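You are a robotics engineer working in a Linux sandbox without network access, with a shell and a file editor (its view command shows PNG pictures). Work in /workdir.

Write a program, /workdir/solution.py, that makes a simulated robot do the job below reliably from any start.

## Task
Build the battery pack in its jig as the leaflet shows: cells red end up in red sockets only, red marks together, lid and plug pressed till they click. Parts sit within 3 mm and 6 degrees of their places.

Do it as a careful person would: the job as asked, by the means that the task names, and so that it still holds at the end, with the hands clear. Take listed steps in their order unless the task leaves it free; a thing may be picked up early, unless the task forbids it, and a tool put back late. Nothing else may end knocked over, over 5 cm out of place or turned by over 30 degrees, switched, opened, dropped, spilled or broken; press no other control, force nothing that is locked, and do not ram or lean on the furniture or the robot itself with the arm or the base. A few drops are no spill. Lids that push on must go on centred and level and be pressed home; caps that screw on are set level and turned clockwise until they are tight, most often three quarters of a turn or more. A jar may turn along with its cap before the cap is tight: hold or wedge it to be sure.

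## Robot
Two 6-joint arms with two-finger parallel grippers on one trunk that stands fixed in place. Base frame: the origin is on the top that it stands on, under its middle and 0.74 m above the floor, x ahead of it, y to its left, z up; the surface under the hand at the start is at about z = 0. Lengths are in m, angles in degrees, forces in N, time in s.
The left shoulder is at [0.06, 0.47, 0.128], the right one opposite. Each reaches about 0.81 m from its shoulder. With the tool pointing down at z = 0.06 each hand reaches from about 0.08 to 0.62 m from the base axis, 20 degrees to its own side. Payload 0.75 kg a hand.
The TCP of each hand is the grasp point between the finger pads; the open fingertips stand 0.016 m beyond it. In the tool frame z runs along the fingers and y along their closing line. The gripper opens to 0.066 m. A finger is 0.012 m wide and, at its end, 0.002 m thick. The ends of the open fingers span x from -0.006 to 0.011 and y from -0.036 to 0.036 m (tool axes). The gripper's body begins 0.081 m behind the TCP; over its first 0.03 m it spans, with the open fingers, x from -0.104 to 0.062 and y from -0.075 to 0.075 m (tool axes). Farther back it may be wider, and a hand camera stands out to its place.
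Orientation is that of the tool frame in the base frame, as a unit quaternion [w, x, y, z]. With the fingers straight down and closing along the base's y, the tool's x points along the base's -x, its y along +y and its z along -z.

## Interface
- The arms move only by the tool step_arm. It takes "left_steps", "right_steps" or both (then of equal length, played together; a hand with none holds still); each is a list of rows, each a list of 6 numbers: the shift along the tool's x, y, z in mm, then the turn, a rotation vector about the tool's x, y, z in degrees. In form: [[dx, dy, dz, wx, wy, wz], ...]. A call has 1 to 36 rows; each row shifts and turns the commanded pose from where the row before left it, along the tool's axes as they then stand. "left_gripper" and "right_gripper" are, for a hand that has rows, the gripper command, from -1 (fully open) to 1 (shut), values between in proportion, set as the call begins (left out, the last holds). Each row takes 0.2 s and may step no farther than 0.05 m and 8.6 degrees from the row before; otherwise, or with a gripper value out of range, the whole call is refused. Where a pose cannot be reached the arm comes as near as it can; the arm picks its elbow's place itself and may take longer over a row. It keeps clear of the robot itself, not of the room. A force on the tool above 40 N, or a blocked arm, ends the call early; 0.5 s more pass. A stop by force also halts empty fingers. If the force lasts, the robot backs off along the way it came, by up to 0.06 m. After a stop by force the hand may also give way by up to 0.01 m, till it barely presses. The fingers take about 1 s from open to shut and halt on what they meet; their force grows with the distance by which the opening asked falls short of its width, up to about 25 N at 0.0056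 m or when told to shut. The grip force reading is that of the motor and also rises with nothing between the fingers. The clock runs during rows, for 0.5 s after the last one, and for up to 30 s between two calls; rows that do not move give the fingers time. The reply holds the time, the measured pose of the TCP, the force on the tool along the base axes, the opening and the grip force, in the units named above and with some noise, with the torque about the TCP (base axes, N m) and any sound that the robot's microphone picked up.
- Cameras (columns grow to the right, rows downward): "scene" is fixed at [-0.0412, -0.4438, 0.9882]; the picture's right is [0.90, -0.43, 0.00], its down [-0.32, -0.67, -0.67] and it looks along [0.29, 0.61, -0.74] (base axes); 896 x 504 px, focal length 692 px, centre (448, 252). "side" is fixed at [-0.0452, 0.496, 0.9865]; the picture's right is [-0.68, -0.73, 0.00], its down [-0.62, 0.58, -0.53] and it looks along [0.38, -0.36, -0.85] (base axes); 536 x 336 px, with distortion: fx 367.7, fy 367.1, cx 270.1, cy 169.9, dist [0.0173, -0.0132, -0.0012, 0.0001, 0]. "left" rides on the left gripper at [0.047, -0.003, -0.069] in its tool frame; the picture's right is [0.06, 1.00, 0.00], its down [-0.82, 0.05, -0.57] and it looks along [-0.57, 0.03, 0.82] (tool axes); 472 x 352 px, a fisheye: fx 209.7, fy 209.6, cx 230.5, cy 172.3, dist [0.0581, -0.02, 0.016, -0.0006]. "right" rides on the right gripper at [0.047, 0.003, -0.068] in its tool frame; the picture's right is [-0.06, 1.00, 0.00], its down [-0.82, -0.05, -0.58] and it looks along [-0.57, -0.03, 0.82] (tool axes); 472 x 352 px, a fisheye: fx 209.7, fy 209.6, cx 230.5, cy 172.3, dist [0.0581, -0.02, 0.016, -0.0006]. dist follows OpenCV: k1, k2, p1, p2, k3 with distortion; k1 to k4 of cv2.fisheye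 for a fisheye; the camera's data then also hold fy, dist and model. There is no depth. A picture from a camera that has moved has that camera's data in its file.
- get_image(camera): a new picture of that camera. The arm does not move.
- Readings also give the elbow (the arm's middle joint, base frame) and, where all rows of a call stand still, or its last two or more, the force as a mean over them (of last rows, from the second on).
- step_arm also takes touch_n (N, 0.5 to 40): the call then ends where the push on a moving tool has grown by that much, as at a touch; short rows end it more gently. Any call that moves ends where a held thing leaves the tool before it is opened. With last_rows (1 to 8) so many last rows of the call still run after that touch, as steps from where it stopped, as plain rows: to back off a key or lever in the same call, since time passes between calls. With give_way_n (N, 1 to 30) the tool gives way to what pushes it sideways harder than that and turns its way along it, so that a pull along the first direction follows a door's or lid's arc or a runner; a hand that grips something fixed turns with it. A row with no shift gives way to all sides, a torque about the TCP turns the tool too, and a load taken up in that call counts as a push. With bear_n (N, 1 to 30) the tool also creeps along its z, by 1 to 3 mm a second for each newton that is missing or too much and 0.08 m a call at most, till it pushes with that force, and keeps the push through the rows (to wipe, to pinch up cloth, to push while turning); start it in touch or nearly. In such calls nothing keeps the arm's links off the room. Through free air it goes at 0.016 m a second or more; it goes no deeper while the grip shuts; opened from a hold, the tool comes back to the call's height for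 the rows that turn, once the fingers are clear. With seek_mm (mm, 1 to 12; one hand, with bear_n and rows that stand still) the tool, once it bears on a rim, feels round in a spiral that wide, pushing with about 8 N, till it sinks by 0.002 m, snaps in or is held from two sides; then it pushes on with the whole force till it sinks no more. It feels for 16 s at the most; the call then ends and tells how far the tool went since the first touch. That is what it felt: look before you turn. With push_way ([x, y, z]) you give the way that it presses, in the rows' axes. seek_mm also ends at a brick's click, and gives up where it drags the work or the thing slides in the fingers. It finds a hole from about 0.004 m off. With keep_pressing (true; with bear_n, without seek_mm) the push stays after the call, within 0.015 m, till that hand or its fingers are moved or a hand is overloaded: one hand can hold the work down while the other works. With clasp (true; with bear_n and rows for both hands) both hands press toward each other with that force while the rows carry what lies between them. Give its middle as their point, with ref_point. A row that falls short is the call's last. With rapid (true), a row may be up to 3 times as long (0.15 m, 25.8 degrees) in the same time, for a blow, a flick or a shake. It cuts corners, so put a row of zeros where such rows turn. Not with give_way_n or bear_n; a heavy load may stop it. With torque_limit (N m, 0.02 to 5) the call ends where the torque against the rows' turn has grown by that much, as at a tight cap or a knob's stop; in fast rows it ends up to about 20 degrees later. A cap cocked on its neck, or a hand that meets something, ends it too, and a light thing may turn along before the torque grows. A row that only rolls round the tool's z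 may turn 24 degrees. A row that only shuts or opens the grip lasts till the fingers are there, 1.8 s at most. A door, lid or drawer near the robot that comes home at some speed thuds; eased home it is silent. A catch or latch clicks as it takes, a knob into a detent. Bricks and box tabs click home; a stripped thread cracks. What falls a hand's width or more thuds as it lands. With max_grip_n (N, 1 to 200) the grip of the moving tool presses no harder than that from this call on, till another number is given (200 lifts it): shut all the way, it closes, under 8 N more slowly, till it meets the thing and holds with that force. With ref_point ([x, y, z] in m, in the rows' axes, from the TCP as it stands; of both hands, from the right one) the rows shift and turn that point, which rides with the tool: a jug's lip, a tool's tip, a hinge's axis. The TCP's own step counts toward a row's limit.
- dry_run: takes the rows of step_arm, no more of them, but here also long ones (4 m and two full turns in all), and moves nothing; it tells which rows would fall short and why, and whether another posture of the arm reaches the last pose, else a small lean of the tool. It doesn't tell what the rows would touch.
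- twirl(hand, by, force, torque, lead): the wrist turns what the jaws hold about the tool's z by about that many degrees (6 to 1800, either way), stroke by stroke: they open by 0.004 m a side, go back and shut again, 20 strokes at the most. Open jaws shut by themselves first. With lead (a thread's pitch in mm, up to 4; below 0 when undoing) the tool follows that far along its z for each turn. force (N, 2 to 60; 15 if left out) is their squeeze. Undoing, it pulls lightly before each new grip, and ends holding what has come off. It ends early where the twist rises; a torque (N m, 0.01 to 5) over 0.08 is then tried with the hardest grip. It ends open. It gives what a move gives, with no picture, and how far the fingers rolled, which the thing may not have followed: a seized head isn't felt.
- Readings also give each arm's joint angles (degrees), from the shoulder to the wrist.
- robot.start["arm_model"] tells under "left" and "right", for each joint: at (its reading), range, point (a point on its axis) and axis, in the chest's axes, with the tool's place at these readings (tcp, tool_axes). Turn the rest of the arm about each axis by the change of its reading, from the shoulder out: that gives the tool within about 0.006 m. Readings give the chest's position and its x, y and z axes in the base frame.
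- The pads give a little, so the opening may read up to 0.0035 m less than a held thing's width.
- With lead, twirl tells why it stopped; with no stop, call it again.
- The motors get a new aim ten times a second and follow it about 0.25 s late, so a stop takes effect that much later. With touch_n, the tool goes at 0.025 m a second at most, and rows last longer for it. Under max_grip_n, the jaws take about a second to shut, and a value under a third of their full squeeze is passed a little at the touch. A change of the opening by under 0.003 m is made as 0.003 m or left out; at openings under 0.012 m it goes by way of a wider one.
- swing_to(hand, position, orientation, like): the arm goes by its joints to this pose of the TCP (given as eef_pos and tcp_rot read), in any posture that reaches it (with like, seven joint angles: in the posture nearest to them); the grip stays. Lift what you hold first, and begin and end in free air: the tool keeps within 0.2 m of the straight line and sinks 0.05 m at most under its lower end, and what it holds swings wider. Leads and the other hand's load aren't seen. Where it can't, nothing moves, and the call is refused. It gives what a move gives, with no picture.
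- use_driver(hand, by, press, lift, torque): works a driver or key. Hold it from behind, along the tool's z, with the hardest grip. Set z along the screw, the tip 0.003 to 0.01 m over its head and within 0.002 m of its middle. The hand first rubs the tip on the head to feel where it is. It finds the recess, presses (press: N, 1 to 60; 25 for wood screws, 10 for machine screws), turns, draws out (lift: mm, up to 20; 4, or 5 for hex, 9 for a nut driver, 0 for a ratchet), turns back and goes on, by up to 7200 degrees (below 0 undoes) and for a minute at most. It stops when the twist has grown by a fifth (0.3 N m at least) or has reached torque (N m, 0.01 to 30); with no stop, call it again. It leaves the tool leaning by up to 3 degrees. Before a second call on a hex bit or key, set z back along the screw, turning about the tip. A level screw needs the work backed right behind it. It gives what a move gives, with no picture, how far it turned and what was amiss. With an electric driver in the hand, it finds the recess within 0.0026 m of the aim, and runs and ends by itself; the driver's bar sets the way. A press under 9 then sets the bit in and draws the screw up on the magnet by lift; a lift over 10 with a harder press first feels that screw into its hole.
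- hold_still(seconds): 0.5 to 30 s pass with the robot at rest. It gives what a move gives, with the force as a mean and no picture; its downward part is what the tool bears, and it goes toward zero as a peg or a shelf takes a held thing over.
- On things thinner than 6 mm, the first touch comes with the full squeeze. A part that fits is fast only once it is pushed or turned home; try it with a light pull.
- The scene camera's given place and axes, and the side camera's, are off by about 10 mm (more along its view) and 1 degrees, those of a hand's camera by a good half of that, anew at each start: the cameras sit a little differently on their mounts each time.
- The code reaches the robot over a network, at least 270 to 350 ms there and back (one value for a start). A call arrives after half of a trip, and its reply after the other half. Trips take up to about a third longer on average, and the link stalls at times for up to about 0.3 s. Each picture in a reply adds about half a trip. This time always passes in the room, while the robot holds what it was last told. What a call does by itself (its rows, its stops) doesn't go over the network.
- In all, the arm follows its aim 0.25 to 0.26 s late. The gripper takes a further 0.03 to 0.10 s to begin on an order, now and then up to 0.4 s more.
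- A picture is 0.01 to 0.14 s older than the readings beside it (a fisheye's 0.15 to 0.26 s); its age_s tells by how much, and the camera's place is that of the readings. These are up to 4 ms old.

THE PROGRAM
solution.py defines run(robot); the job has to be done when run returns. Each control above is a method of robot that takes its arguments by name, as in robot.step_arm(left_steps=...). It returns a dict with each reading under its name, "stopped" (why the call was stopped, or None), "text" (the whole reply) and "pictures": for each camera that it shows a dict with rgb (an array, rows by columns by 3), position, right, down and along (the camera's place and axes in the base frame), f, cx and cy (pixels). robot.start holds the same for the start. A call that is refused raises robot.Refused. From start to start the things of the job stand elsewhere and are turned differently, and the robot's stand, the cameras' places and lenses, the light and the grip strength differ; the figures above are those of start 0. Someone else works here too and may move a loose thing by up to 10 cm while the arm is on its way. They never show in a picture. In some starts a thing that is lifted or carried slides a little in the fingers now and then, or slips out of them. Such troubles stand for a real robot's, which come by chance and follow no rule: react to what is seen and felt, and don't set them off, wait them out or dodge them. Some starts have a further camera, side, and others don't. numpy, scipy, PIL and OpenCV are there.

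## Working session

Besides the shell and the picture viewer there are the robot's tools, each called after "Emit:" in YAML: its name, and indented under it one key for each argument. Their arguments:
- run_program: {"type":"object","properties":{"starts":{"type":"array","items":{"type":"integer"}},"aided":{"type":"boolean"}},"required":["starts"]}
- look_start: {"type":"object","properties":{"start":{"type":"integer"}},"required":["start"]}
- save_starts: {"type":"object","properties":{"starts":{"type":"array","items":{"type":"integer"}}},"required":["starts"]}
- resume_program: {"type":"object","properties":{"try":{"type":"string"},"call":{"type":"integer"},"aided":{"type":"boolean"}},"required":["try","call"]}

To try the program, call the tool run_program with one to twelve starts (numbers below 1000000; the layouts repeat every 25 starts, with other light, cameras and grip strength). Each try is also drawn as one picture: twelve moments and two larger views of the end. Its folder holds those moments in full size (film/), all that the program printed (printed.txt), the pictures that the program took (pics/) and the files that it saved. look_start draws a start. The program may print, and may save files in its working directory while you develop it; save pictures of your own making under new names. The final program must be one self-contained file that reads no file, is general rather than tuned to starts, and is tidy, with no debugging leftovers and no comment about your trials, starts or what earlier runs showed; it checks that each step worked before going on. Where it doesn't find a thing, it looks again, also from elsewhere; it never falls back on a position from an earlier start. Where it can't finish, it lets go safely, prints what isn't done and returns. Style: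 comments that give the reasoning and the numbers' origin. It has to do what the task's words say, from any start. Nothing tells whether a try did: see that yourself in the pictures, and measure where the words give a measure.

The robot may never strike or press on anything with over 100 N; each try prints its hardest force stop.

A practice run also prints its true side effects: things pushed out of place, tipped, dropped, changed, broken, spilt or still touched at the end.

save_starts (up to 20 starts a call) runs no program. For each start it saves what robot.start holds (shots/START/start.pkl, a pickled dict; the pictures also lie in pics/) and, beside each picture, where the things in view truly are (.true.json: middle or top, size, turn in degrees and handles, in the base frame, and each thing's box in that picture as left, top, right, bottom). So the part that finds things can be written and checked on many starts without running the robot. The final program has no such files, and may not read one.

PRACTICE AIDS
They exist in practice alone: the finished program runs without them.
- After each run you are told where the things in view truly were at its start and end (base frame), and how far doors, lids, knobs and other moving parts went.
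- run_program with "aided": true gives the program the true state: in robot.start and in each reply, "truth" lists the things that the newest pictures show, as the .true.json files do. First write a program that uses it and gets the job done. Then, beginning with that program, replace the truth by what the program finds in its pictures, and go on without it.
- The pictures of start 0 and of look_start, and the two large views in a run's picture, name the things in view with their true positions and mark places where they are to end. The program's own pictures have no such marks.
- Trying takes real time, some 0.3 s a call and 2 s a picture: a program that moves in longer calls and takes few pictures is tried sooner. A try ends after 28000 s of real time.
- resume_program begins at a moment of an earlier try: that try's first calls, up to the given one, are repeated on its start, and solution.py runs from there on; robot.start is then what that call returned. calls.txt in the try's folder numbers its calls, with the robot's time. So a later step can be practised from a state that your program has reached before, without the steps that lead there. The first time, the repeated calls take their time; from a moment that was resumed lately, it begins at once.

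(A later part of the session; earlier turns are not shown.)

```bash
cd /workdir && cat src/a_geom.py src/b_arm.py
```

```text
import contextlib
import functools
import itertools

import cv2
import numpy as np
from scipy.optimize import least_squares
from scipy.spatial.transform import Rotation

MM, DEG = 1e-3, np.pi / 180
X, Y, Z = np.eye(3)


# ---------------------------------------------------------------- rigid motions (4 x 4 matrices)

def pose(R=None, p=(0, 0, 0)):
    T = np.eye(4)
    T[:3, 3] = p
    if R is not None:
        T[:3, :3] = R
    return T


def inv(T):
    return pose(T[:3, :3].T, -T[:3, :3].T @ T[:3, 3])


def rot(v):
    return cv2.Rodrigues(np.asarray(v, float))[0]


def exp6(x):
    return pose(rot(x[3:6]), x[:3])


def log6(T):
    return np.r_[T[:3, 3], Rotation.from_matrix(T[:3, :3]).as_rotvec()]


def angle_between(A, B):
    return norm(log6(inv(A) @ B)[3:])


def apply(T, points):
    return points @ T[:3, :3].T + T[:3, 3]


def flat(x, y, z, yaw):
    return pose(rot(Z * yaw), (x, y, z))


def shifted(T, by):
    return pose(p=by) @ T


def heading(T):
    return np.arctan2(T[1, 0], T[0, 0])


def wrap(angle):
    return (angle + np.pi) % (2 * np.pi) - np.pi


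def norm(v):
    return np.linalg.norm(v, axis=-1)


def hand(yaw, pitch=0.0, roll=0.0):
    """Tool axes with the fingers down and the camera looking toward the heading yaw.

    A positive pitch swings the fingertips forward, so that the camera's side goes down.
    """
    return rot(Z * yaw) @ rot(-Y * pitch) @ rot(X * roll) @ np.diag([-1.0, 1.0, -1.0])


# ---------------------------------------------------------------- kinematics of the left arm

# Link lengths and joint ranges as robot.start["arm_model"] gives them.
SHOULDER = np.array([0.06, 0.47, 0.128])
UPPER_ARM = np.array([0.06, 0.0, 0.3])
FOREARM, HAND = 0.3, 0.1997
JOINT_MIN = np.array([-175, -104, 2, -175, -105, -175]) * DEG
JOINT_MAX = np.array([175, 70, 178, 175, 126, 175]) * DEG


def chain(q):
    """The tool's pose, and a point on and the direction of each joint's axis."""
    R1 = rot(Z * q[0])
    elbow = SHOULDER + R1 @ rot(Y * q[1]) @ UPPER_ARM
    R3 = R1 @ rot(Y * (q[1] + q[2]))
    wrist = elbow + FOREARM * R3[:, 2]
    R5 = R3 @ rot(Z * q[3]) @ rot(Y * q[4])
    tool = pose(R5 @ rot(Z * q[5]), wrist + HAND * R5[:, 2])
    points = np.array([SHOULDER, SHOULDER, elbow, wrist, wrist, wrist])
    return tool, points, np.array([Z, R1[:, 1], R1[:, 1], R3[:, 2], R5[:, 1], R5[:, 2]])


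def fk(q):
    return chain(q)[0]


def bend(radius, height):
    """Shoulder and elbow angle that put the wrist at this place in the arm's plane, elbow up."""
    upper, span = norm(UPPER_ARM), np.hypot(radius, height)
    cosine = (upper ** 2 + span ** 2 - FOREARM ** 2) / (2 * upper * span)
    lean = np.arctan2(radius, height) - np.arccos(np.clip(cosine, -1, 1))
    shoulder = lean - np.arctan2(UPPER_ARM[0], UPPER_ARM[2])
    forearm = np.arctan2(radius - upper * np.sin(lean), height - upper * np.cos(lean))
    return shoulder, forearm - shoulder


def wrist_of(T):
    return T[:3, 3] - HAND * T[:3, 2] - SHOULDER


def ik(T):
    w = wrist_of(T)
    waist = np.arctan2(w[1], w[0])
    shoulder, elbow = bend(np.hypot(w[0], w[1]), w[2])
    M = (rot(Z * waist) @ rot(Y * (shoulder + elbow))).T @ T[:3, :3]
    return np.array([waist, shoulder, elbow, np.arctan2(M[1, 2], M[0, 2]),
                     np.arccos(np.clip(M[2, 2], -1, 1)), np.arctan2(M[2, 1], -M[2, 0])])


def weight_torques(q):
    """Each joint's load in N m, with 0.9 kg guessed for upper arm, forearm and hand each."""
    tool, points, axes = chain(q)
    centres = [(1, (points[1] + points[2]) / 2), (2, 0.4 * points[2] + 0.6 * points[3]),
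               (5, points[3] + 0.085 * tool[:3, 2] - 0.008 * tool[:3, 0])]
    torques = np.zeros(6)
    for last, centre in centres:
        lever = centre - points[:last + 1]
        torques[:last + 1] += 8.8 * (axes[:last + 1, 1] * lever[:, 0] - axes[:last + 1, 0] * lever[:, 1])
    return torques
# ---------------------------------------------------------------- moving the arm

class Trouble(Exception):
    """A step didn't work out; it may be tried again after a new look."""


def pose_in(reply, side):
    w, x, y, z = reply[side + "_tcp_rot"]
    return pose(Rotation.from_quat([x, y, z, w]).as_matrix(), reply[side + "_eef_pos"])


def rows_along(poses):
    steps = [log6(inv(a) @ b) for a, b in zip(poses, poses[1:])]
    return [[float(v) for v in np.r_[s[:3] / MM, s[3:] / DEG]] for s in steps]


def between(A, B, share):
    step = log6(inv(A) @ B)
    return A @ exp6(step * share)


def swept(a, b, share, pull=0.0):
    """Joints part way from a to b; the wrist's height and distance change evenly, less a pull inward."""
    q = a + (b - a) * share
    wa, wb = wrist_of(fk(a)), wrist_of(fk(b))
    radius = norm(wa[:2]) * (1 - share) + norm(wb[:2]) * share - pull * np.sin(np.pi * share)
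    lean = q[1] + q[2] + q[4]
    q[1], q[2] = bend(radius, wa[2] * (1 - share) + wb[2] * share)
    q[4] = lean - q[1] - q[2]
    return q


# The hand camera's nominal place and axes in the tool frame, from the robot's description.
MOUNT = pose(Rotation.from_matrix([[0.0603, -0.817, -0.574], [0.998, 0.0493, 0.0348],
                                   [0.0, -0.575, 0.818]]).as_matrix(), (0.0472, -0.0029, -0.0685))
FULL_OPENING = 66
STILL = [0.0] * 6
# How far a joint trails its aim, measured over many moves: by friction, which grows with the
# joint's load in N m, and by sag under that load.
FRICTION = np.array([0.12, 0.15, 0.15, 0.15, 0.16, 0.22]) * DEG
FRICTION_PER_LOAD = 0.07 * DEG
SAG_PER_LOAD = np.array([0, 0.12, 0.1, 0.1, 0.1, 0]) * DEG
# A joint that breaks loose lands about this far from where it was sent.
JUMP = np.array([0.04, 0.04, 0.04, 0.1, 0.1, 0.1]) * DEG


class Arm:
    """The left arm. Poses are true ones, once offset, flex and mount have been calibrated."""

    def __init__(self, robot):
        self.robot = robot
        self.offset, self.flex, self.mount = np.zeros(6), np.zeros(6), MOUNT
        self.way, self.bias = np.zeros(6), np.zeros(6)
        self.clicked = self.dropped = False
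        self.take(robot.start)
        self.aim, self.moves = self.q + self.lag(self.q, 0), 1

    def take(self, reply):
        self.reply = reply
        self.q = ik(pose_in(reply, "left"))
        self.opening = reply["left_opening"]
        self.dropped |= "left the tool" in (reply["stopped"] or "")
        self.listen(reply)

    def listen(self, reply):
        heard = reply["text"].partition("heard:")[2].partition("\n")[0]
        self.clicked |= "snap" in heard or "click" in heard

    def true(self, q):
        return fk(q + self.offset + self.flex * weight_torques(q))

    @property
    def tool(self):
        return self.true(self.q)

    def joints(self, T):
        q = ik(T) - self.offset
        return q - self.flex * weight_torques(q)

    def lag(self, q, way):
        load = weight_torques(q)
        return (FRICTION + FRICTION_PER_LOAD * np.abs(load)) * way - SAG_PER_LOAD * load

    def call(self, rows, aim, **options):
        """One step_arm that ends at this aim; False if it was stopped. The aim is then the tool's pose."""
        try:
            self.take(self.robot.step_arm(left_steps=rows, **options))
        except self.robot.Refused as refusal:
            raise Trouble(f"a move was refused: {refusal}") from refusal
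        self.aim = aim.copy()
        if self.reply["stopped"] or "bear_n" in options:
            self.aim, self.moves, self.bias = self.q.copy(), 1, -self.lag(self.q, self.way)
        return not self.reply["stopped"]

    def play(self, aims):
        """Go through these joint aims, in calls of 36 rows at most."""
        parts = [aims[k:k + 36] for k in range(0, len(aims), 36)]
        return all(self.call(rows_along([fk(q) for q in [self.aim, *part]]), part[-1]) for part in parts)

    def follow(self, curve, step, touching=False):
        """Move the joints along curve(0..1), eased in and out, with their lag fed forward.

        What the model of the lag misses in free air holds for the next degree or two. Over long
        moves its mean is an error in the aim itself, which is only known from summing up rows.
        """
        probe = [fk(curve(s)) for s in np.linspace(0, 1, 9)]
        moves = np.array([log6(inv(a) @ b) for a, b in zip(probe, probe[1:])])
        need = 8 * max(norm(moves[:, :3]).max() / step, norm(moves[:, 3:]).max() / (6 * DEG))
        count = int(np.ceil(need + 0.3)) + (2 if need > 2 else 0)
        pace = np.minimum(1, np.minimum(np.arange(count) + 1, count - np.arange(count)) / 3)
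        start, extreme, aims = self.q, self.q.copy(), []
        for share in np.cumsum(pace) / pace.sum():
            q = curve(share)
            turned = np.abs(q - extreme) > 0.04 * DEG
            self.way[turned] = np.sign(q - extreme)[turned]
            extreme[turned] = q[turned]
            bias = self.bias * np.exp(-np.abs(q - start) / (2 * DEG))
            aims.append(q + self.lag(q, self.way) + bias)
        self.bias = bias
        done = self.play(aims + [aims[-1]])
        if done and not touching:
            if np.abs(self.q - start).max() > 8 * DEG:
                self.moves = min(self.moves + 1, 10)
                self.aim -= (self.aim - self.q - self.lag(self.q, self.way)) / self.moves
            self.bias = self.aim - self.q - self.lag(self.q, self.way)
        return done

    def line(self, T, step=0.02, touching=False):
        here = self.tool
        return self.follow(lambda share: self.joints(between(here, T, share)), step, touching)

    def lower(self, T):
        """Go down to T in steps of 7 mm at most; False where the tool stays behind, as on something.

        The arm gives 1 mm to 1.5 N, so this feels a touch at some 5 to 15 N. The force reading
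        can't do that: friction alone swings it by 10 N.
        """
        here = self.tool
        count = int(np.ceil(max(here[2, 3] - T[2, 3], MM) / 0.007))
        for k in range(count):
            goal = between(here, T, (k + 1) / count)
            if not self.line(goal, 0.004, touching=True) or self.tool[2, 3] > goal[2, 3] + 3.5 * MM:
                return False
        return True

    def settle(self, T, point, close=0.6 * MM, tries=4):
        """Bring a point of the tool frame to where T has it, stirring as few joints as will do."""
        goal = self.joints(T)
        for _ in range(tries):
            tool, points, axes = chain(self.q)
            effect = np.c_[np.cross(axes, apply(tool, point) - points) * [1, 1, 0.3], axes * [0.02, 0.02, 0.05]]
            error = goal - self.q
            if norm(error @ effect) < close:
                break
            options = []
            for use in map(np.array, list(itertools.product((False, True), repeat=6))[1:]):
                step = np.zeros(6)
                step[use] = np.linalg.lstsq(effect[use].T, error @ effect, rcond=None)[0]
                noise = norm(effect) * JUMP * use
                options.append((norm((error - step) @ effect) ** 2 + noise @ noise + 1e-4 * step @ step, step))
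            step = np.clip(min(options, key=lambda option: option[0])[1], -2 * DEG, 2 * DEG)
            way = np.where(step != 0, np.sign(step), self.way)
            aim = self.aim + step + 0.8 * (self.lag(self.q, way) - self.lag(self.q, self.way))
            self.way = way
            self.play([aim, aim])
        self.bias = self.aim - self.q - self.lag(self.q, self.way)

    def seek(self, radius, force):
        """Bear straight down and feel round, so many mm wide, till what is held sinks in."""
        self.call([STILL] * 3, self.aim, bear_n=force, seek_mm=radius, push_way=[float(v) for v in -self.tool[2, :3]])

    def grip(self, opening):
        """Open to so many mm; 0 shuts with the full force."""
        self.dropped = False
        self.call([STILL], self.aim, left_gripper=1 - 2 * opening / FULL_OPENING)

    def snap(self):
        reply = self.robot.get_image(camera="left")
        self.listen(reply)
        data = reply["pictures"]["left"]
        axes = np.array([data["right"], data["down"], data["along"]]).T
        self.q = ik(pose(Rotation.from_matrix(axes).as_matrix(), data["position"]) @ inv(MOUNT))
        return data


def park_right_arm(robot):
    """The left arm does the whole job; the right one only has to be out of its way."""
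    here = pose_in(robot.start, "right")
    if here[1, 3] > -0.3:
        away = pose(here[:3, :3], (0.32, -0.42, max(here[2, 3], 0.24)))
        robot.step_arm(right_steps=rows_along([between(here, away, s) for s in np.linspace(0, 1, 25)]))
```

```bash
cd /workdir && cat src/c_view.py src/d_parts.py
```

```text
# ---------------------------------------------------------------- pictures of the hand camera

# Finger edges in mm in the tool frame, y counted outward from the pad; fitted to pictures.
FINGER_EDGES = [((14.86, 15.0, -15), (8.84, 1.74, 15), 24),
                ((5, 0.1, 18.03), (-5, 0.1, 9.24), 6), ((-1.54, 0.1, 14), (-19.18, 5.04, -35), 30)]
FINGER_OUTLINE = np.array([(-2, 0, 15.5), (8.5, 0, 15.5), (8.8, 1.8, 15.5), (14.9, 15, -15), (17, 24, -24),
                           (17, 45, -30), (17, 150, -35), (-60, 150, -75), (-60, 6, -62), (-19.2, 5, -35),
                           (-2, 0, 15.5)]) * MM
# Brightness, red against green, yellow against blue: edges are sought in these three.
CONTRAST = np.array([[0.2, 0.2, 0.2], [0.8, -0.8, 0], [0.4, 0.4, -0.8]], np.float32)


def ramp(value, zero, one):
    return np.clip((value - zero) / (one - zero), 0, 1)


class View:
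    """A picture with the joint readings it was taken at, so that it follows a later calibration."""

    def __init__(self, data, arm):
        self.arm, self.q, self.opening = arm, arm.q.copy(), arm.opening
        self.rgb = data["rgb"].astype(np.float32)
        self.focal = np.array([data["f"], data["fy"]])
        self.centre = np.array([data["cx"], data["cy"]])
        self.lens = data["dist"]
        self.contrast = cv2.GaussianBlur(self.rgb @ CONTRAST.T, (0, 0), 0.7)
        self.update()

    def update(self):
        self.camera = self.arm.true(self.q) @ self.arm.mount
        clear = np.zeros(self.rgb.shape[:2], np.uint8)
        cv2.circle(clear, tuple(self.centre.round().astype(int).tolist()), 232, 1, -1)
        rim = np.vstack([np.linspace(a, b, 10) for a, b in zip(FINGER_OUTLINE, FINGER_OUTLINE[1:])])
        for side in (-1, 1):
            points = (rim + Y * self.opening / 2) * [1, side, 1]
            outline = self.project(apply(inv(self.arm.mount), points))
            cv2.fillPoly(clear, [outline.round().astype(np.int32)], 0)
        clear[310:] = 0
        self.clear = cv2.erode(clear, np.ones((7, 7)), borderValue=0).astype(np.float32)

    def distort(self, angle):
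        k, a = self.lens, angle * angle
        return angle * (1 + a * (k[0] + a * (k[1] + a * (k[2] + a * k[3]))))

    def project(self, points):
        off_axis = np.hypot(points[..., 0], points[..., 1]) + 1e-12
        radius = self.distort(np.minimum(np.arctan2(off_axis, points[..., 2]), 1.5))
        return points[..., :2] * (radius / off_axis)[..., None] * self.focal + self.centre

    def pixels(self, points):
        return self.project(apply(inv(self.camera), points))

    def rays(self, pixels):
        xy = (pixels - self.centre) / self.focal
        radius, table = norm(xy) + 1e-12, np.linspace(0, 1.5, 200)
        angle = np.interp(radius, self.distort(table), table)
        return np.concatenate([xy * (np.sin(angle) / radius)[..., None], np.cos(angle)[..., None]], -1)


def sample(image, pixels):
    grid = pixels.reshape(-1, pixels.shape[-2], 2).astype(np.float32)
    values = cv2.remap(image, grid, None, cv2.INTER_LINEAR, borderMode=cv2.BORDER_REPLICATE)
    return values.reshape(pixels.shape[:-1] + image.shape[2:])


def table_colour(views):
    """The blue mat fills most of the picture above the fingers; it serves as the white balance."""
    pixels = np.vstack([view.rgb[:110:3, 60:410:3].reshape(-1, 3) for view in views])
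    return np.median(pixels[pixels[:, 2] > pixels[:, 0] + 15], axis=0)


TINTS = ("red", "yellow", "cyan", "pale", "dark", "mat")


def tints(view, table):
    """How well each pixel fits each of the TINTS, from its ratios to the mat's colour."""
    r, g, b = np.log((cv2.GaussianBlur(view.rgb, (0, 0), 0.6) + 8) / (table + 8)).transpose(2, 0, 1)
    warm, yellow = r - g, g - b
    plain = ramp(warm, 0.5, 0.35) * ramp(yellow, 0.55, 0.4)
    return np.dstack([ramp(warm - yellow / 2, 0.22, 0.45),
                      ramp(yellow, 0.4, 0.62) * ramp(warm - yellow / 2, 0.3, 0.15),
                      ramp(warm, -0.08, -0.2),
                      plain * ramp(warm + yellow, 0.08, 0.18) * ramp(g, -0.35, -0.15),
                      plain * ramp(warm + yellow, 0.05, 0.18) * ramp(g, -0.05, -0.3),
                      ramp(np.abs(warm), 0.14, 0.08) * ramp(np.abs(yellow), 0.14, 0.08) * ramp(g, -1.2, -0.9)])


# ---------------------------------------------------------------- solid models and their edges

# Rough colours: only the direction of the change across an edge is used.
PAINT = dict(mat=(120, 152, 175), cream=(215, 213, 185), red=(235, 80, 70), dark=(70, 66, 62),
             black=(30, 26, 18), maroon=(140, 40, 20), yellow=(225, 190, 50), orange=(235, 170, 50),
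             cyan=(90, 190, 245), steel=(200, 200, 200), white=(210, 210, 210), grey=(105, 100, 95))


def box(x, y, bottom, top, half_x, half_y, paint):
    return False, (x, y, (bottom + top) / 2), (half_x, half_y, (top - bottom) / 2), paint


def rod(x, y, bottom, top, radius, paint):
    return True, (x, y, (bottom + top) / 2), (radius, radius, (top - bottom) / 2), paint


def walls(x, half_x, half_y, thick, bottom, top, paint):
    return [box(x + s * (half_x - thick / 2), 0, bottom, top, thick / 2, half_y, paint) for s in (1, -1)] + \
           [box(x, s * (half_y - thick / 2), bottom, top, half_x - thick, thick / 2, paint) for s in (1, -1)]


def segment(a, b, count):
    a, b = np.array(a, float), np.array(b, float)
    return np.linspace(a, b, count + 2)[1:-1], np.tile((b - a) / norm(b - a), (count, 1))


class Shape:
    """Upright boxes and rods (given in mm), with a point on every millimetre of their edges."""

    def __init__(self, solids, bevel=0):
        self.solids, self.bevel = solids, bevel * MM
        self.round = np.array([s[0] for s in solids])
        self.centre, self.half = (np.array([s[k] for s in solids], float) * MM for k in (1, 2))
        self.paint = np.array([PAINT[s[3]] for s in solids], float)
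        edges = [(index, *edge) for index in range(len(solids)) for edge in self.edges_of(index)]
        self.points, self.tangents = (np.vstack([e[k] for e in edges]) for k in (1, 2))
        self.owner, self.flank = (np.concatenate([np.full(len(e[1]), e[k]) for e in edges]) for k in (0, 3))
        skin = np.vstack([self.seen_from(way) for way in (X, Y)])
        self.sparse = skin[np.unique(np.round(skin / (4 * MM)), axis=0, return_index=True)[1]]
        self.middle, self.reach = (skin.max(0) + skin.min(0)) / 2, np.ptp(skin, axis=0) / 2
        self.radius = norm(skin - self.middle).max()

    def joined(self, part, T):
        """This shape with another one in it, which must stand square to it (or be round)."""
        return Shape(self.solids + [(round_, T[:3, :3] @ centre + T[:3, 3] / MM, half, paint)
                                    for round_, centre, half, paint in part.solids])

    def edges_of(self, index):
        centre, half = self.centre[index], self.half[index]
        count = np.maximum(2, 2 * half / MM).astype(int)
        corners = np.array([(1, -1), (1, 1), (-1, 1), (-1, -1), (1, -1)])
        printed = half[2] < 0.2 * MM
        for level in (1,) if printed else (1, -1):
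            if self.round[index]:
                a = np.linspace(0, 2 * np.pi, 3 * count[0], endpoint=False)
                yield (centre + half * np.c_[np.cos(a), np.sin(a), 0 * a + level],
                       np.c_[-np.sin(a), np.cos(a), 0 * a], 0)
            else:
                for k in range(4):
                    ends = [centre + half * [*corner, level] for corner in corners[k:k + 2]]
                    yield *segment(*ends, count[1 - k % 2]), 0
        if not printed:
            for corner, flank in zip(corners, (1, -1) if self.round[index] else (0, 0, 0, 0)):
                yield *segment(centre + half * [*corner, -1], centre + half * [*corner, 1], count[2]), flank

    def seen_from(self, eye):
        """The edge points, those on a rod's flanks moved to its outline as seen from the eye."""
        points, on = self.points.copy(), self.flank != 0
        centre, radius = self.centre[self.owner[on], :2], self.half[self.owner[on], 0]
        way = eye[:2] - centre
        a = np.arctan2(way[:, 1], way[:, 0]) + self.flank[on] * np.arccos(np.minimum(radius / norm(way), 0.999))
        points[on, :2] = centre + radius[:, None] * np.c_[np.cos(a), np.sin(a)]
        return points

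    def rounded(self, k, eye):
        """How far rounding the boxes' edges shifts these edge points, as seen from the eye."""
        out = np.sign(self.points[k] - self.centre[self.owner[k]]) * (self.tangents[k] == 0)
        across = np.cross(self.tangents[k], eye - self.points[k])
        across *= np.sign((across * out).sum(1, keepdims=True)) / norm(across)[:, None]
        outline = (across * out >= 0).all(1, keepdims=True)
        return self.bevel * (np.where(outline, across, out / np.sqrt(2)) - out)

    def distance(self, points):
        """From each point to the nearest solid; negative inside."""
        offset = np.abs(points[:, None] - self.centre)
        offset[:, self.round, 0] = norm(offset[:, self.round, :2])
        offset[:, self.round, 1] = 0
        offset -= self.half
        return (norm(np.maximum(offset, 0)) + np.minimum(offset.max(-1), 0)).min(1)

    def trace(self, eye, rays):
        """Distance, solid and face (2 is top or bottom) of each ray's first hit."""
        origin, rays = eye - self.centre, np.where(np.abs(rays) < 1e-9, 1e-9, rays)[:, None]
        a, b = (-self.half - origin) / rays, (self.half - origin) / rays
        near, far = np.minimum(a, b), np.maximum(a, b)
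        level, along = (rays[..., :2] ** 2).sum(-1), (rays[..., :2] * origin[:, :2]).sum(-1)
        square = along ** 2 - level * ((origin[:, :2] ** 2).sum(-1) - self.half[:, 0] ** 2)
        root = np.sqrt(np.maximum(square, 0))
        near[:, self.round, :2] = np.where(square > 0, (-along - root) / level, 9)[:, self.round, None]
        far[:, self.round, :2] = ((root - along) / level)[:, self.round, None]
        enter = near.max(-1)
        enter = np.where((enter < far.min(-1)) & (enter > 0), enter, np.inf)
        each, solid = np.arange(len(enter)), enter.argmin(1)
        return enter[each, solid], solid, near[each, solid].argmax(-1)


def gap(a, A, b, B, enough=0.015):
    """The least distance between two shapes, measured from the edges of each to the other."""
    least = enough
    if norm(apply(A, a.middle) - apply(B, b.middle)) < a.radius + b.radius + enough:
        for shape, points in ((a, apply(inv(A) @ B, b.sparse)), (b, apply(inv(B) @ A, a.sparse))):
            points = points[(np.abs(points - shape.middle) < shape.reach + enough).all(1)]
            if len(points):
                least = min(least, shape.distance(points).min())
    return least


def lowest(shape, T):
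    return (shape.sparse @ T[2, :3]).min() + T[2, 3]


def highest(shape, T):
    return (shape.sparse @ T[2, :3]).max() + T[2, 3]


def render(scene, rays, up):
    """Depth and colour along the rays, lit from above, and which solid of the first shape each one meets."""
    depth, owner = np.full(len(rays), np.inf), np.full(len(rays), -1)
    colour = np.tile(np.array(PAINT["mat"], float), (len(rays), 1))
    for k, (shape, T) in enumerate(scene):
        distance, solid, face = shape.trace(inv(T)[:3, 3], rays @ T[:3, :3])
        hit = distance < depth
        depth[hit], owner[hit] = distance[hit], solid[hit] if k == 0 else -1
        rise = np.abs(up @ T[:3, :3])
        light = np.where(shape.round[solid] & (face < 2), norm(rise[:2]), rise[face])
        colour[hit] = (shape.paint[solid] * (0.65 + 0.35 * light[:, None]))[hit]
    return depth, colour, owner


def visible_edges(view, shape, T, others, spacing=2.5):
    """The model's edge points that show in the view: point, pixel, normal and expected contrast."""
    T = inv(view.camera) @ T
    points = shape.seen_from(inv(T)[:3, 3])
    seen = apply(T, points)
    pixels = view.project(seen)
    tangent = view.project(apply(T, points + shape.tangents * MM)) - pixels
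    length = norm(tangent) + 1e-9
    spaced = np.diff(np.floor(np.cumsum(length) / spacing), prepend=0) > 0
    k = np.flatnonzero(spaced & (sample(view.clear, pixels) > 0.9) & (seen[:, 2] > 0.005))
    normal = np.c_[-tangent[k, 1], tangent[k, 0]] / length[k, None]
    scene = [(shape, T)] + [(other, inv(view.camera) @ U) for other, U in others]
    beside = view.rays(np.vstack([pixels[k] - 0.15 * normal, pixels[k] + 0.15 * normal]))
    depth, colour, owner = (a.reshape(2, len(k), *a.shape[1:]) for a in render(scene, beside, view.camera[2, :3]))
    distance, own = norm(seen[k]), owner == shape.owner[k]
    outline = (own[0] != own[1]) & (own | (depth > distance)).all(0)
    corner = own.any(0) & (depth.max(0) > distance - 0.6 * MM) & (depth.min(0) > distance - 3 * MM)
    contrast = (colour[1] - colour[0]) @ CONTRAST.T
    contrast[norm(np.cross(*colour)) < 1, 1:] = 0  # between faces of one paint, gloss makes the hue unsure
    good = np.where(shape.flank[k] != 0, outline, corner) & (norm(contrast) > 12)
    points = points[k[good]] + shape.rounded(k[good], inv(T)[:3, 3])
    return points, view.project(apply(T, points)), normal[good], contrast[good]


def find_edges(image, pixels, normal, contrast, reach):
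    """Offset along each normal to the best step of the expected kind, and a weight for it."""
    steps = np.arange(-reach - 1, reach + 1.01, 0.5)
    grid = pixels[:, None] + steps[:, None] * normal[:, None]
    aside = 0.8 * normal[:, None, ::-1] * [1, -1]
    profile = sample(image, grid + aside) + sample(image, grid - aside)
    slope, steps, size = (profile[:, 4:] - profile[:, :-4]) / 4, steps[2:-2], norm(contrast)[:, None]
    rise = np.einsum("nsc,nc->ns", slope, contrast / size)
    likeness = rise / (norm(slope * (contrast != 0)[:, None]) + 1e-6)
    score = np.minimum(rise, size / 4) * np.maximum(likeness, 0) * np.exp(-0.5 * (steps / reach) ** 2)
    score = score[:, 1:-1] * ((rise[:, 1:-1] >= rise[:, :-2]) & (rise[:, 1:-1] > rise[:, 2:]))
    each, best = np.arange(len(score)), score.argmax(1) + 1
    a, b, c = (rise[each, best + k] for k in (-1, 0, 1))
    offset = steps[best] + 0.25 * np.clip((a - c) / np.minimum(a - 2 * b + c, -1e-6), -1, 1)
    return offset, ramp(b, 0, 15) * ((score.max(1) > 0) & (likeness[each, best] > 0.6) & (b > 2))


def edge_slopes(view, T, points, normal):
    """Pixels that each edge point moves along its normal for a small motion of its body."""
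    seen = apply(T, points)
    here = view.project(seen)
    slope = np.stack([((view.project(seen + axis * 1e-6) - here) * normal).sum(1) * 1e6
                      for axis in np.eye(3)], 1) @ T[:3, :3]
    return np.c_[slope, np.cross(points, slope)]


class Fit:
    """A pose, the share of the model's edges that the pictures confirm, and its information matrix."""

    def __init__(self, T, quality=0.0, count=0, information=None):
        self.T, self.quality, self.count, self.information = T, quality, count, information


def refine(measure, T, doubt, reaches):
    """Robust Gauss-Newton on edge offsets, looking for the edges in an ever narrower band."""
    start, prior = T, np.diag(np.array(doubt, float) ** -2)
    for reach in reaches:
        slopes, offset, weight = measure(T, reach)
        if len(offset) < 12:
            return Fit(start)
        step, moved = np.zeros(6), log6(inv(start) @ T)
        for round_ in range(5):
            scale = max(0.6, reach / (1 + round_) / 1.5)
            trust = weight / (1 + ((offset - slopes @ step) / scale) ** 2) ** 2 / max(1, scale) ** 2
            information = slopes.T @ (slopes * trust[:, None])
            step = np.linalg.solve(information + prior, slopes.T @ (trust * offset) - prior @ moved)
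        T = T @ exp6(step)
    return Fit(T, np.mean((weight > 0) & (np.abs(offset - slopes @ step) < 1)), len(offset), information)


def track(shape, T, views, doubt, others=(), reaches=(8, 5, 3, 2, 2)):
    """Fit the shape's pose to the views; doubt is the first guess's spread in the shape's axes."""
    def measure(T, reach):
        found = [(np.zeros((0, 6)), np.zeros(0), np.zeros(0))]
        for view in views:
            points, pixels, normal, contrast = visible_edges(view, shape, T, others)
            if len(points):
                found.append((edge_slopes(view, inv(view.camera) @ T, points, normal),
                              *find_edges(view.contrast, pixels, normal, contrast, reach)))
        return (np.concatenate(column) for column in zip(*found))
    return refine(measure, T, doubt, reaches)


def spread(shift_mm, lift_mm, tilt_deg, turn_deg):
    return np.r_[np.array([shift_mm, shift_mm, lift_mm]) * MM, np.array([tilt_deg, tilt_deg, turn_deg]) * DEG]
# ---------------------------------------------------------------- the parts

# All sizes are in mm, fitted to close pictures. A part's +x is the end with the red mark. Lower
# edges look about 2 mm higher than they are, and the models follow the look.
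SOCKETS = [(25 * i, 12.3 * j, (i != 0) == (j == -1)) for i in (0, -1, 1) for j in (-1, 1)]  # x, y, red
STAND_HOLES = [(24 * j, 52 * i) for i in (-1, 0, 1) for j in (-1, 1)]
LID_SOCKET_X = -11.9

JIG = Shape([box(0, 0, 0, 8, 84.5, 54.5, "cream"), rod(72, 0, 8, 8.2, 6.5, "red"),
             *walls(0, 59.7, 35.3, 5, 8, 16.5, "cream")])
BASE = Shape([box(0, 0, 1.9, 8.6, 53.8, 29.3, "dark"), box(0, 0, 8.6, 30.8, 50.35, 25.83, "dark"),
              *[rod(x, y, 30.8, 30.9, 12.9, "red") for x, y, red in SOCKETS if red],
              *[rod(x, y, 30.8, 31, *((9.6, "maroon") if red else (10.7, "black"))) for x, y, red in SOCKETS],
              rod(43.55, 0, 30.8, 78.9, 4.3, "red"), rod(43.55, 0, 78.9, 85.8, 2.75, "red"),
              rod(-43.55, 0, 30.8, 78.9, 4.3, "dark"), rod(-43.55, 0, 78.9, 85.8, 2.75, "dark")])
CASING = Shape(walls(0, 54.07, 29.6, 3.4, 1.8, 70.3, "yellow"))
LID = Shape([box(0, 0, 1.2, 12.8, 54, 29.4, "grey"), box(31.2, 0, 12.8, 13, 5.4, 27.6, "red"),
             rod(43.55, 0, 12.8, 13, 2.9, "black"), rod(-43.55, 0, 12.8, 13, 2.9, "black"),
             *walls(LID_SOCKET_X, 11.36, 7.59, 3.2, 12.8, 20.1, "orange"),
             box(LID_SOCKET_X, 0, 12.8, 13, 8.15, 4.4, "dark")])
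# A cell and the plug have their origin in their middle, and +z toward the red end.
CELL = Shape([rod(0, 0, -35, 23.5, 10.4, "cyan"), rod(0, 0, 23.5, 34.5, 10.5, "red"),
              rod(0, 0, 34.5, 34.7, 4.1, "steel"), rod(0, 0, -35.2, -35, 8.5, "steel")])
PLUG = Shape([box(0, 0, -15, -0.3, 7.95, 3.95, "orange"), box(0, 0, -0.3, 15, 10.95, 6.95, "red")], bevel=1.4)
CELL_STAND = Shape([box(0, 0, 1, 22, 48.2, 78.2, "white"),
                    *[rod(x, y, 22, 22.2, 11.3, "grey") for x, y in STAND_HOLES]])
PLUG_STAND = Shape([box(0, 0, 0, 5.5, 24.9, 19.9, "white"), *walls(0, 11.7, 7.9, 2.6, 5.5, 14, "white"),
                    box(0, 0, 5.5, 5.7, 9.1, 5.3, "grey")])
# Things that are only to be kept clear of.
LEAFLET = Shape([box(10, 0, 0, 330, 10, 215, "white")])
ARM_FOOT = Shape([rod(0, 0, 0, 12, 102, "black"), rod(0, 0, 12, 85, 70, "black"), rod(0, 0, 85, 165, 55, "black")])
CAMERA_POLE = Shape([rod(0, 0, 0, 60, 55, "black"), rod(0, 0, 60, 500, 35, "black")])
```

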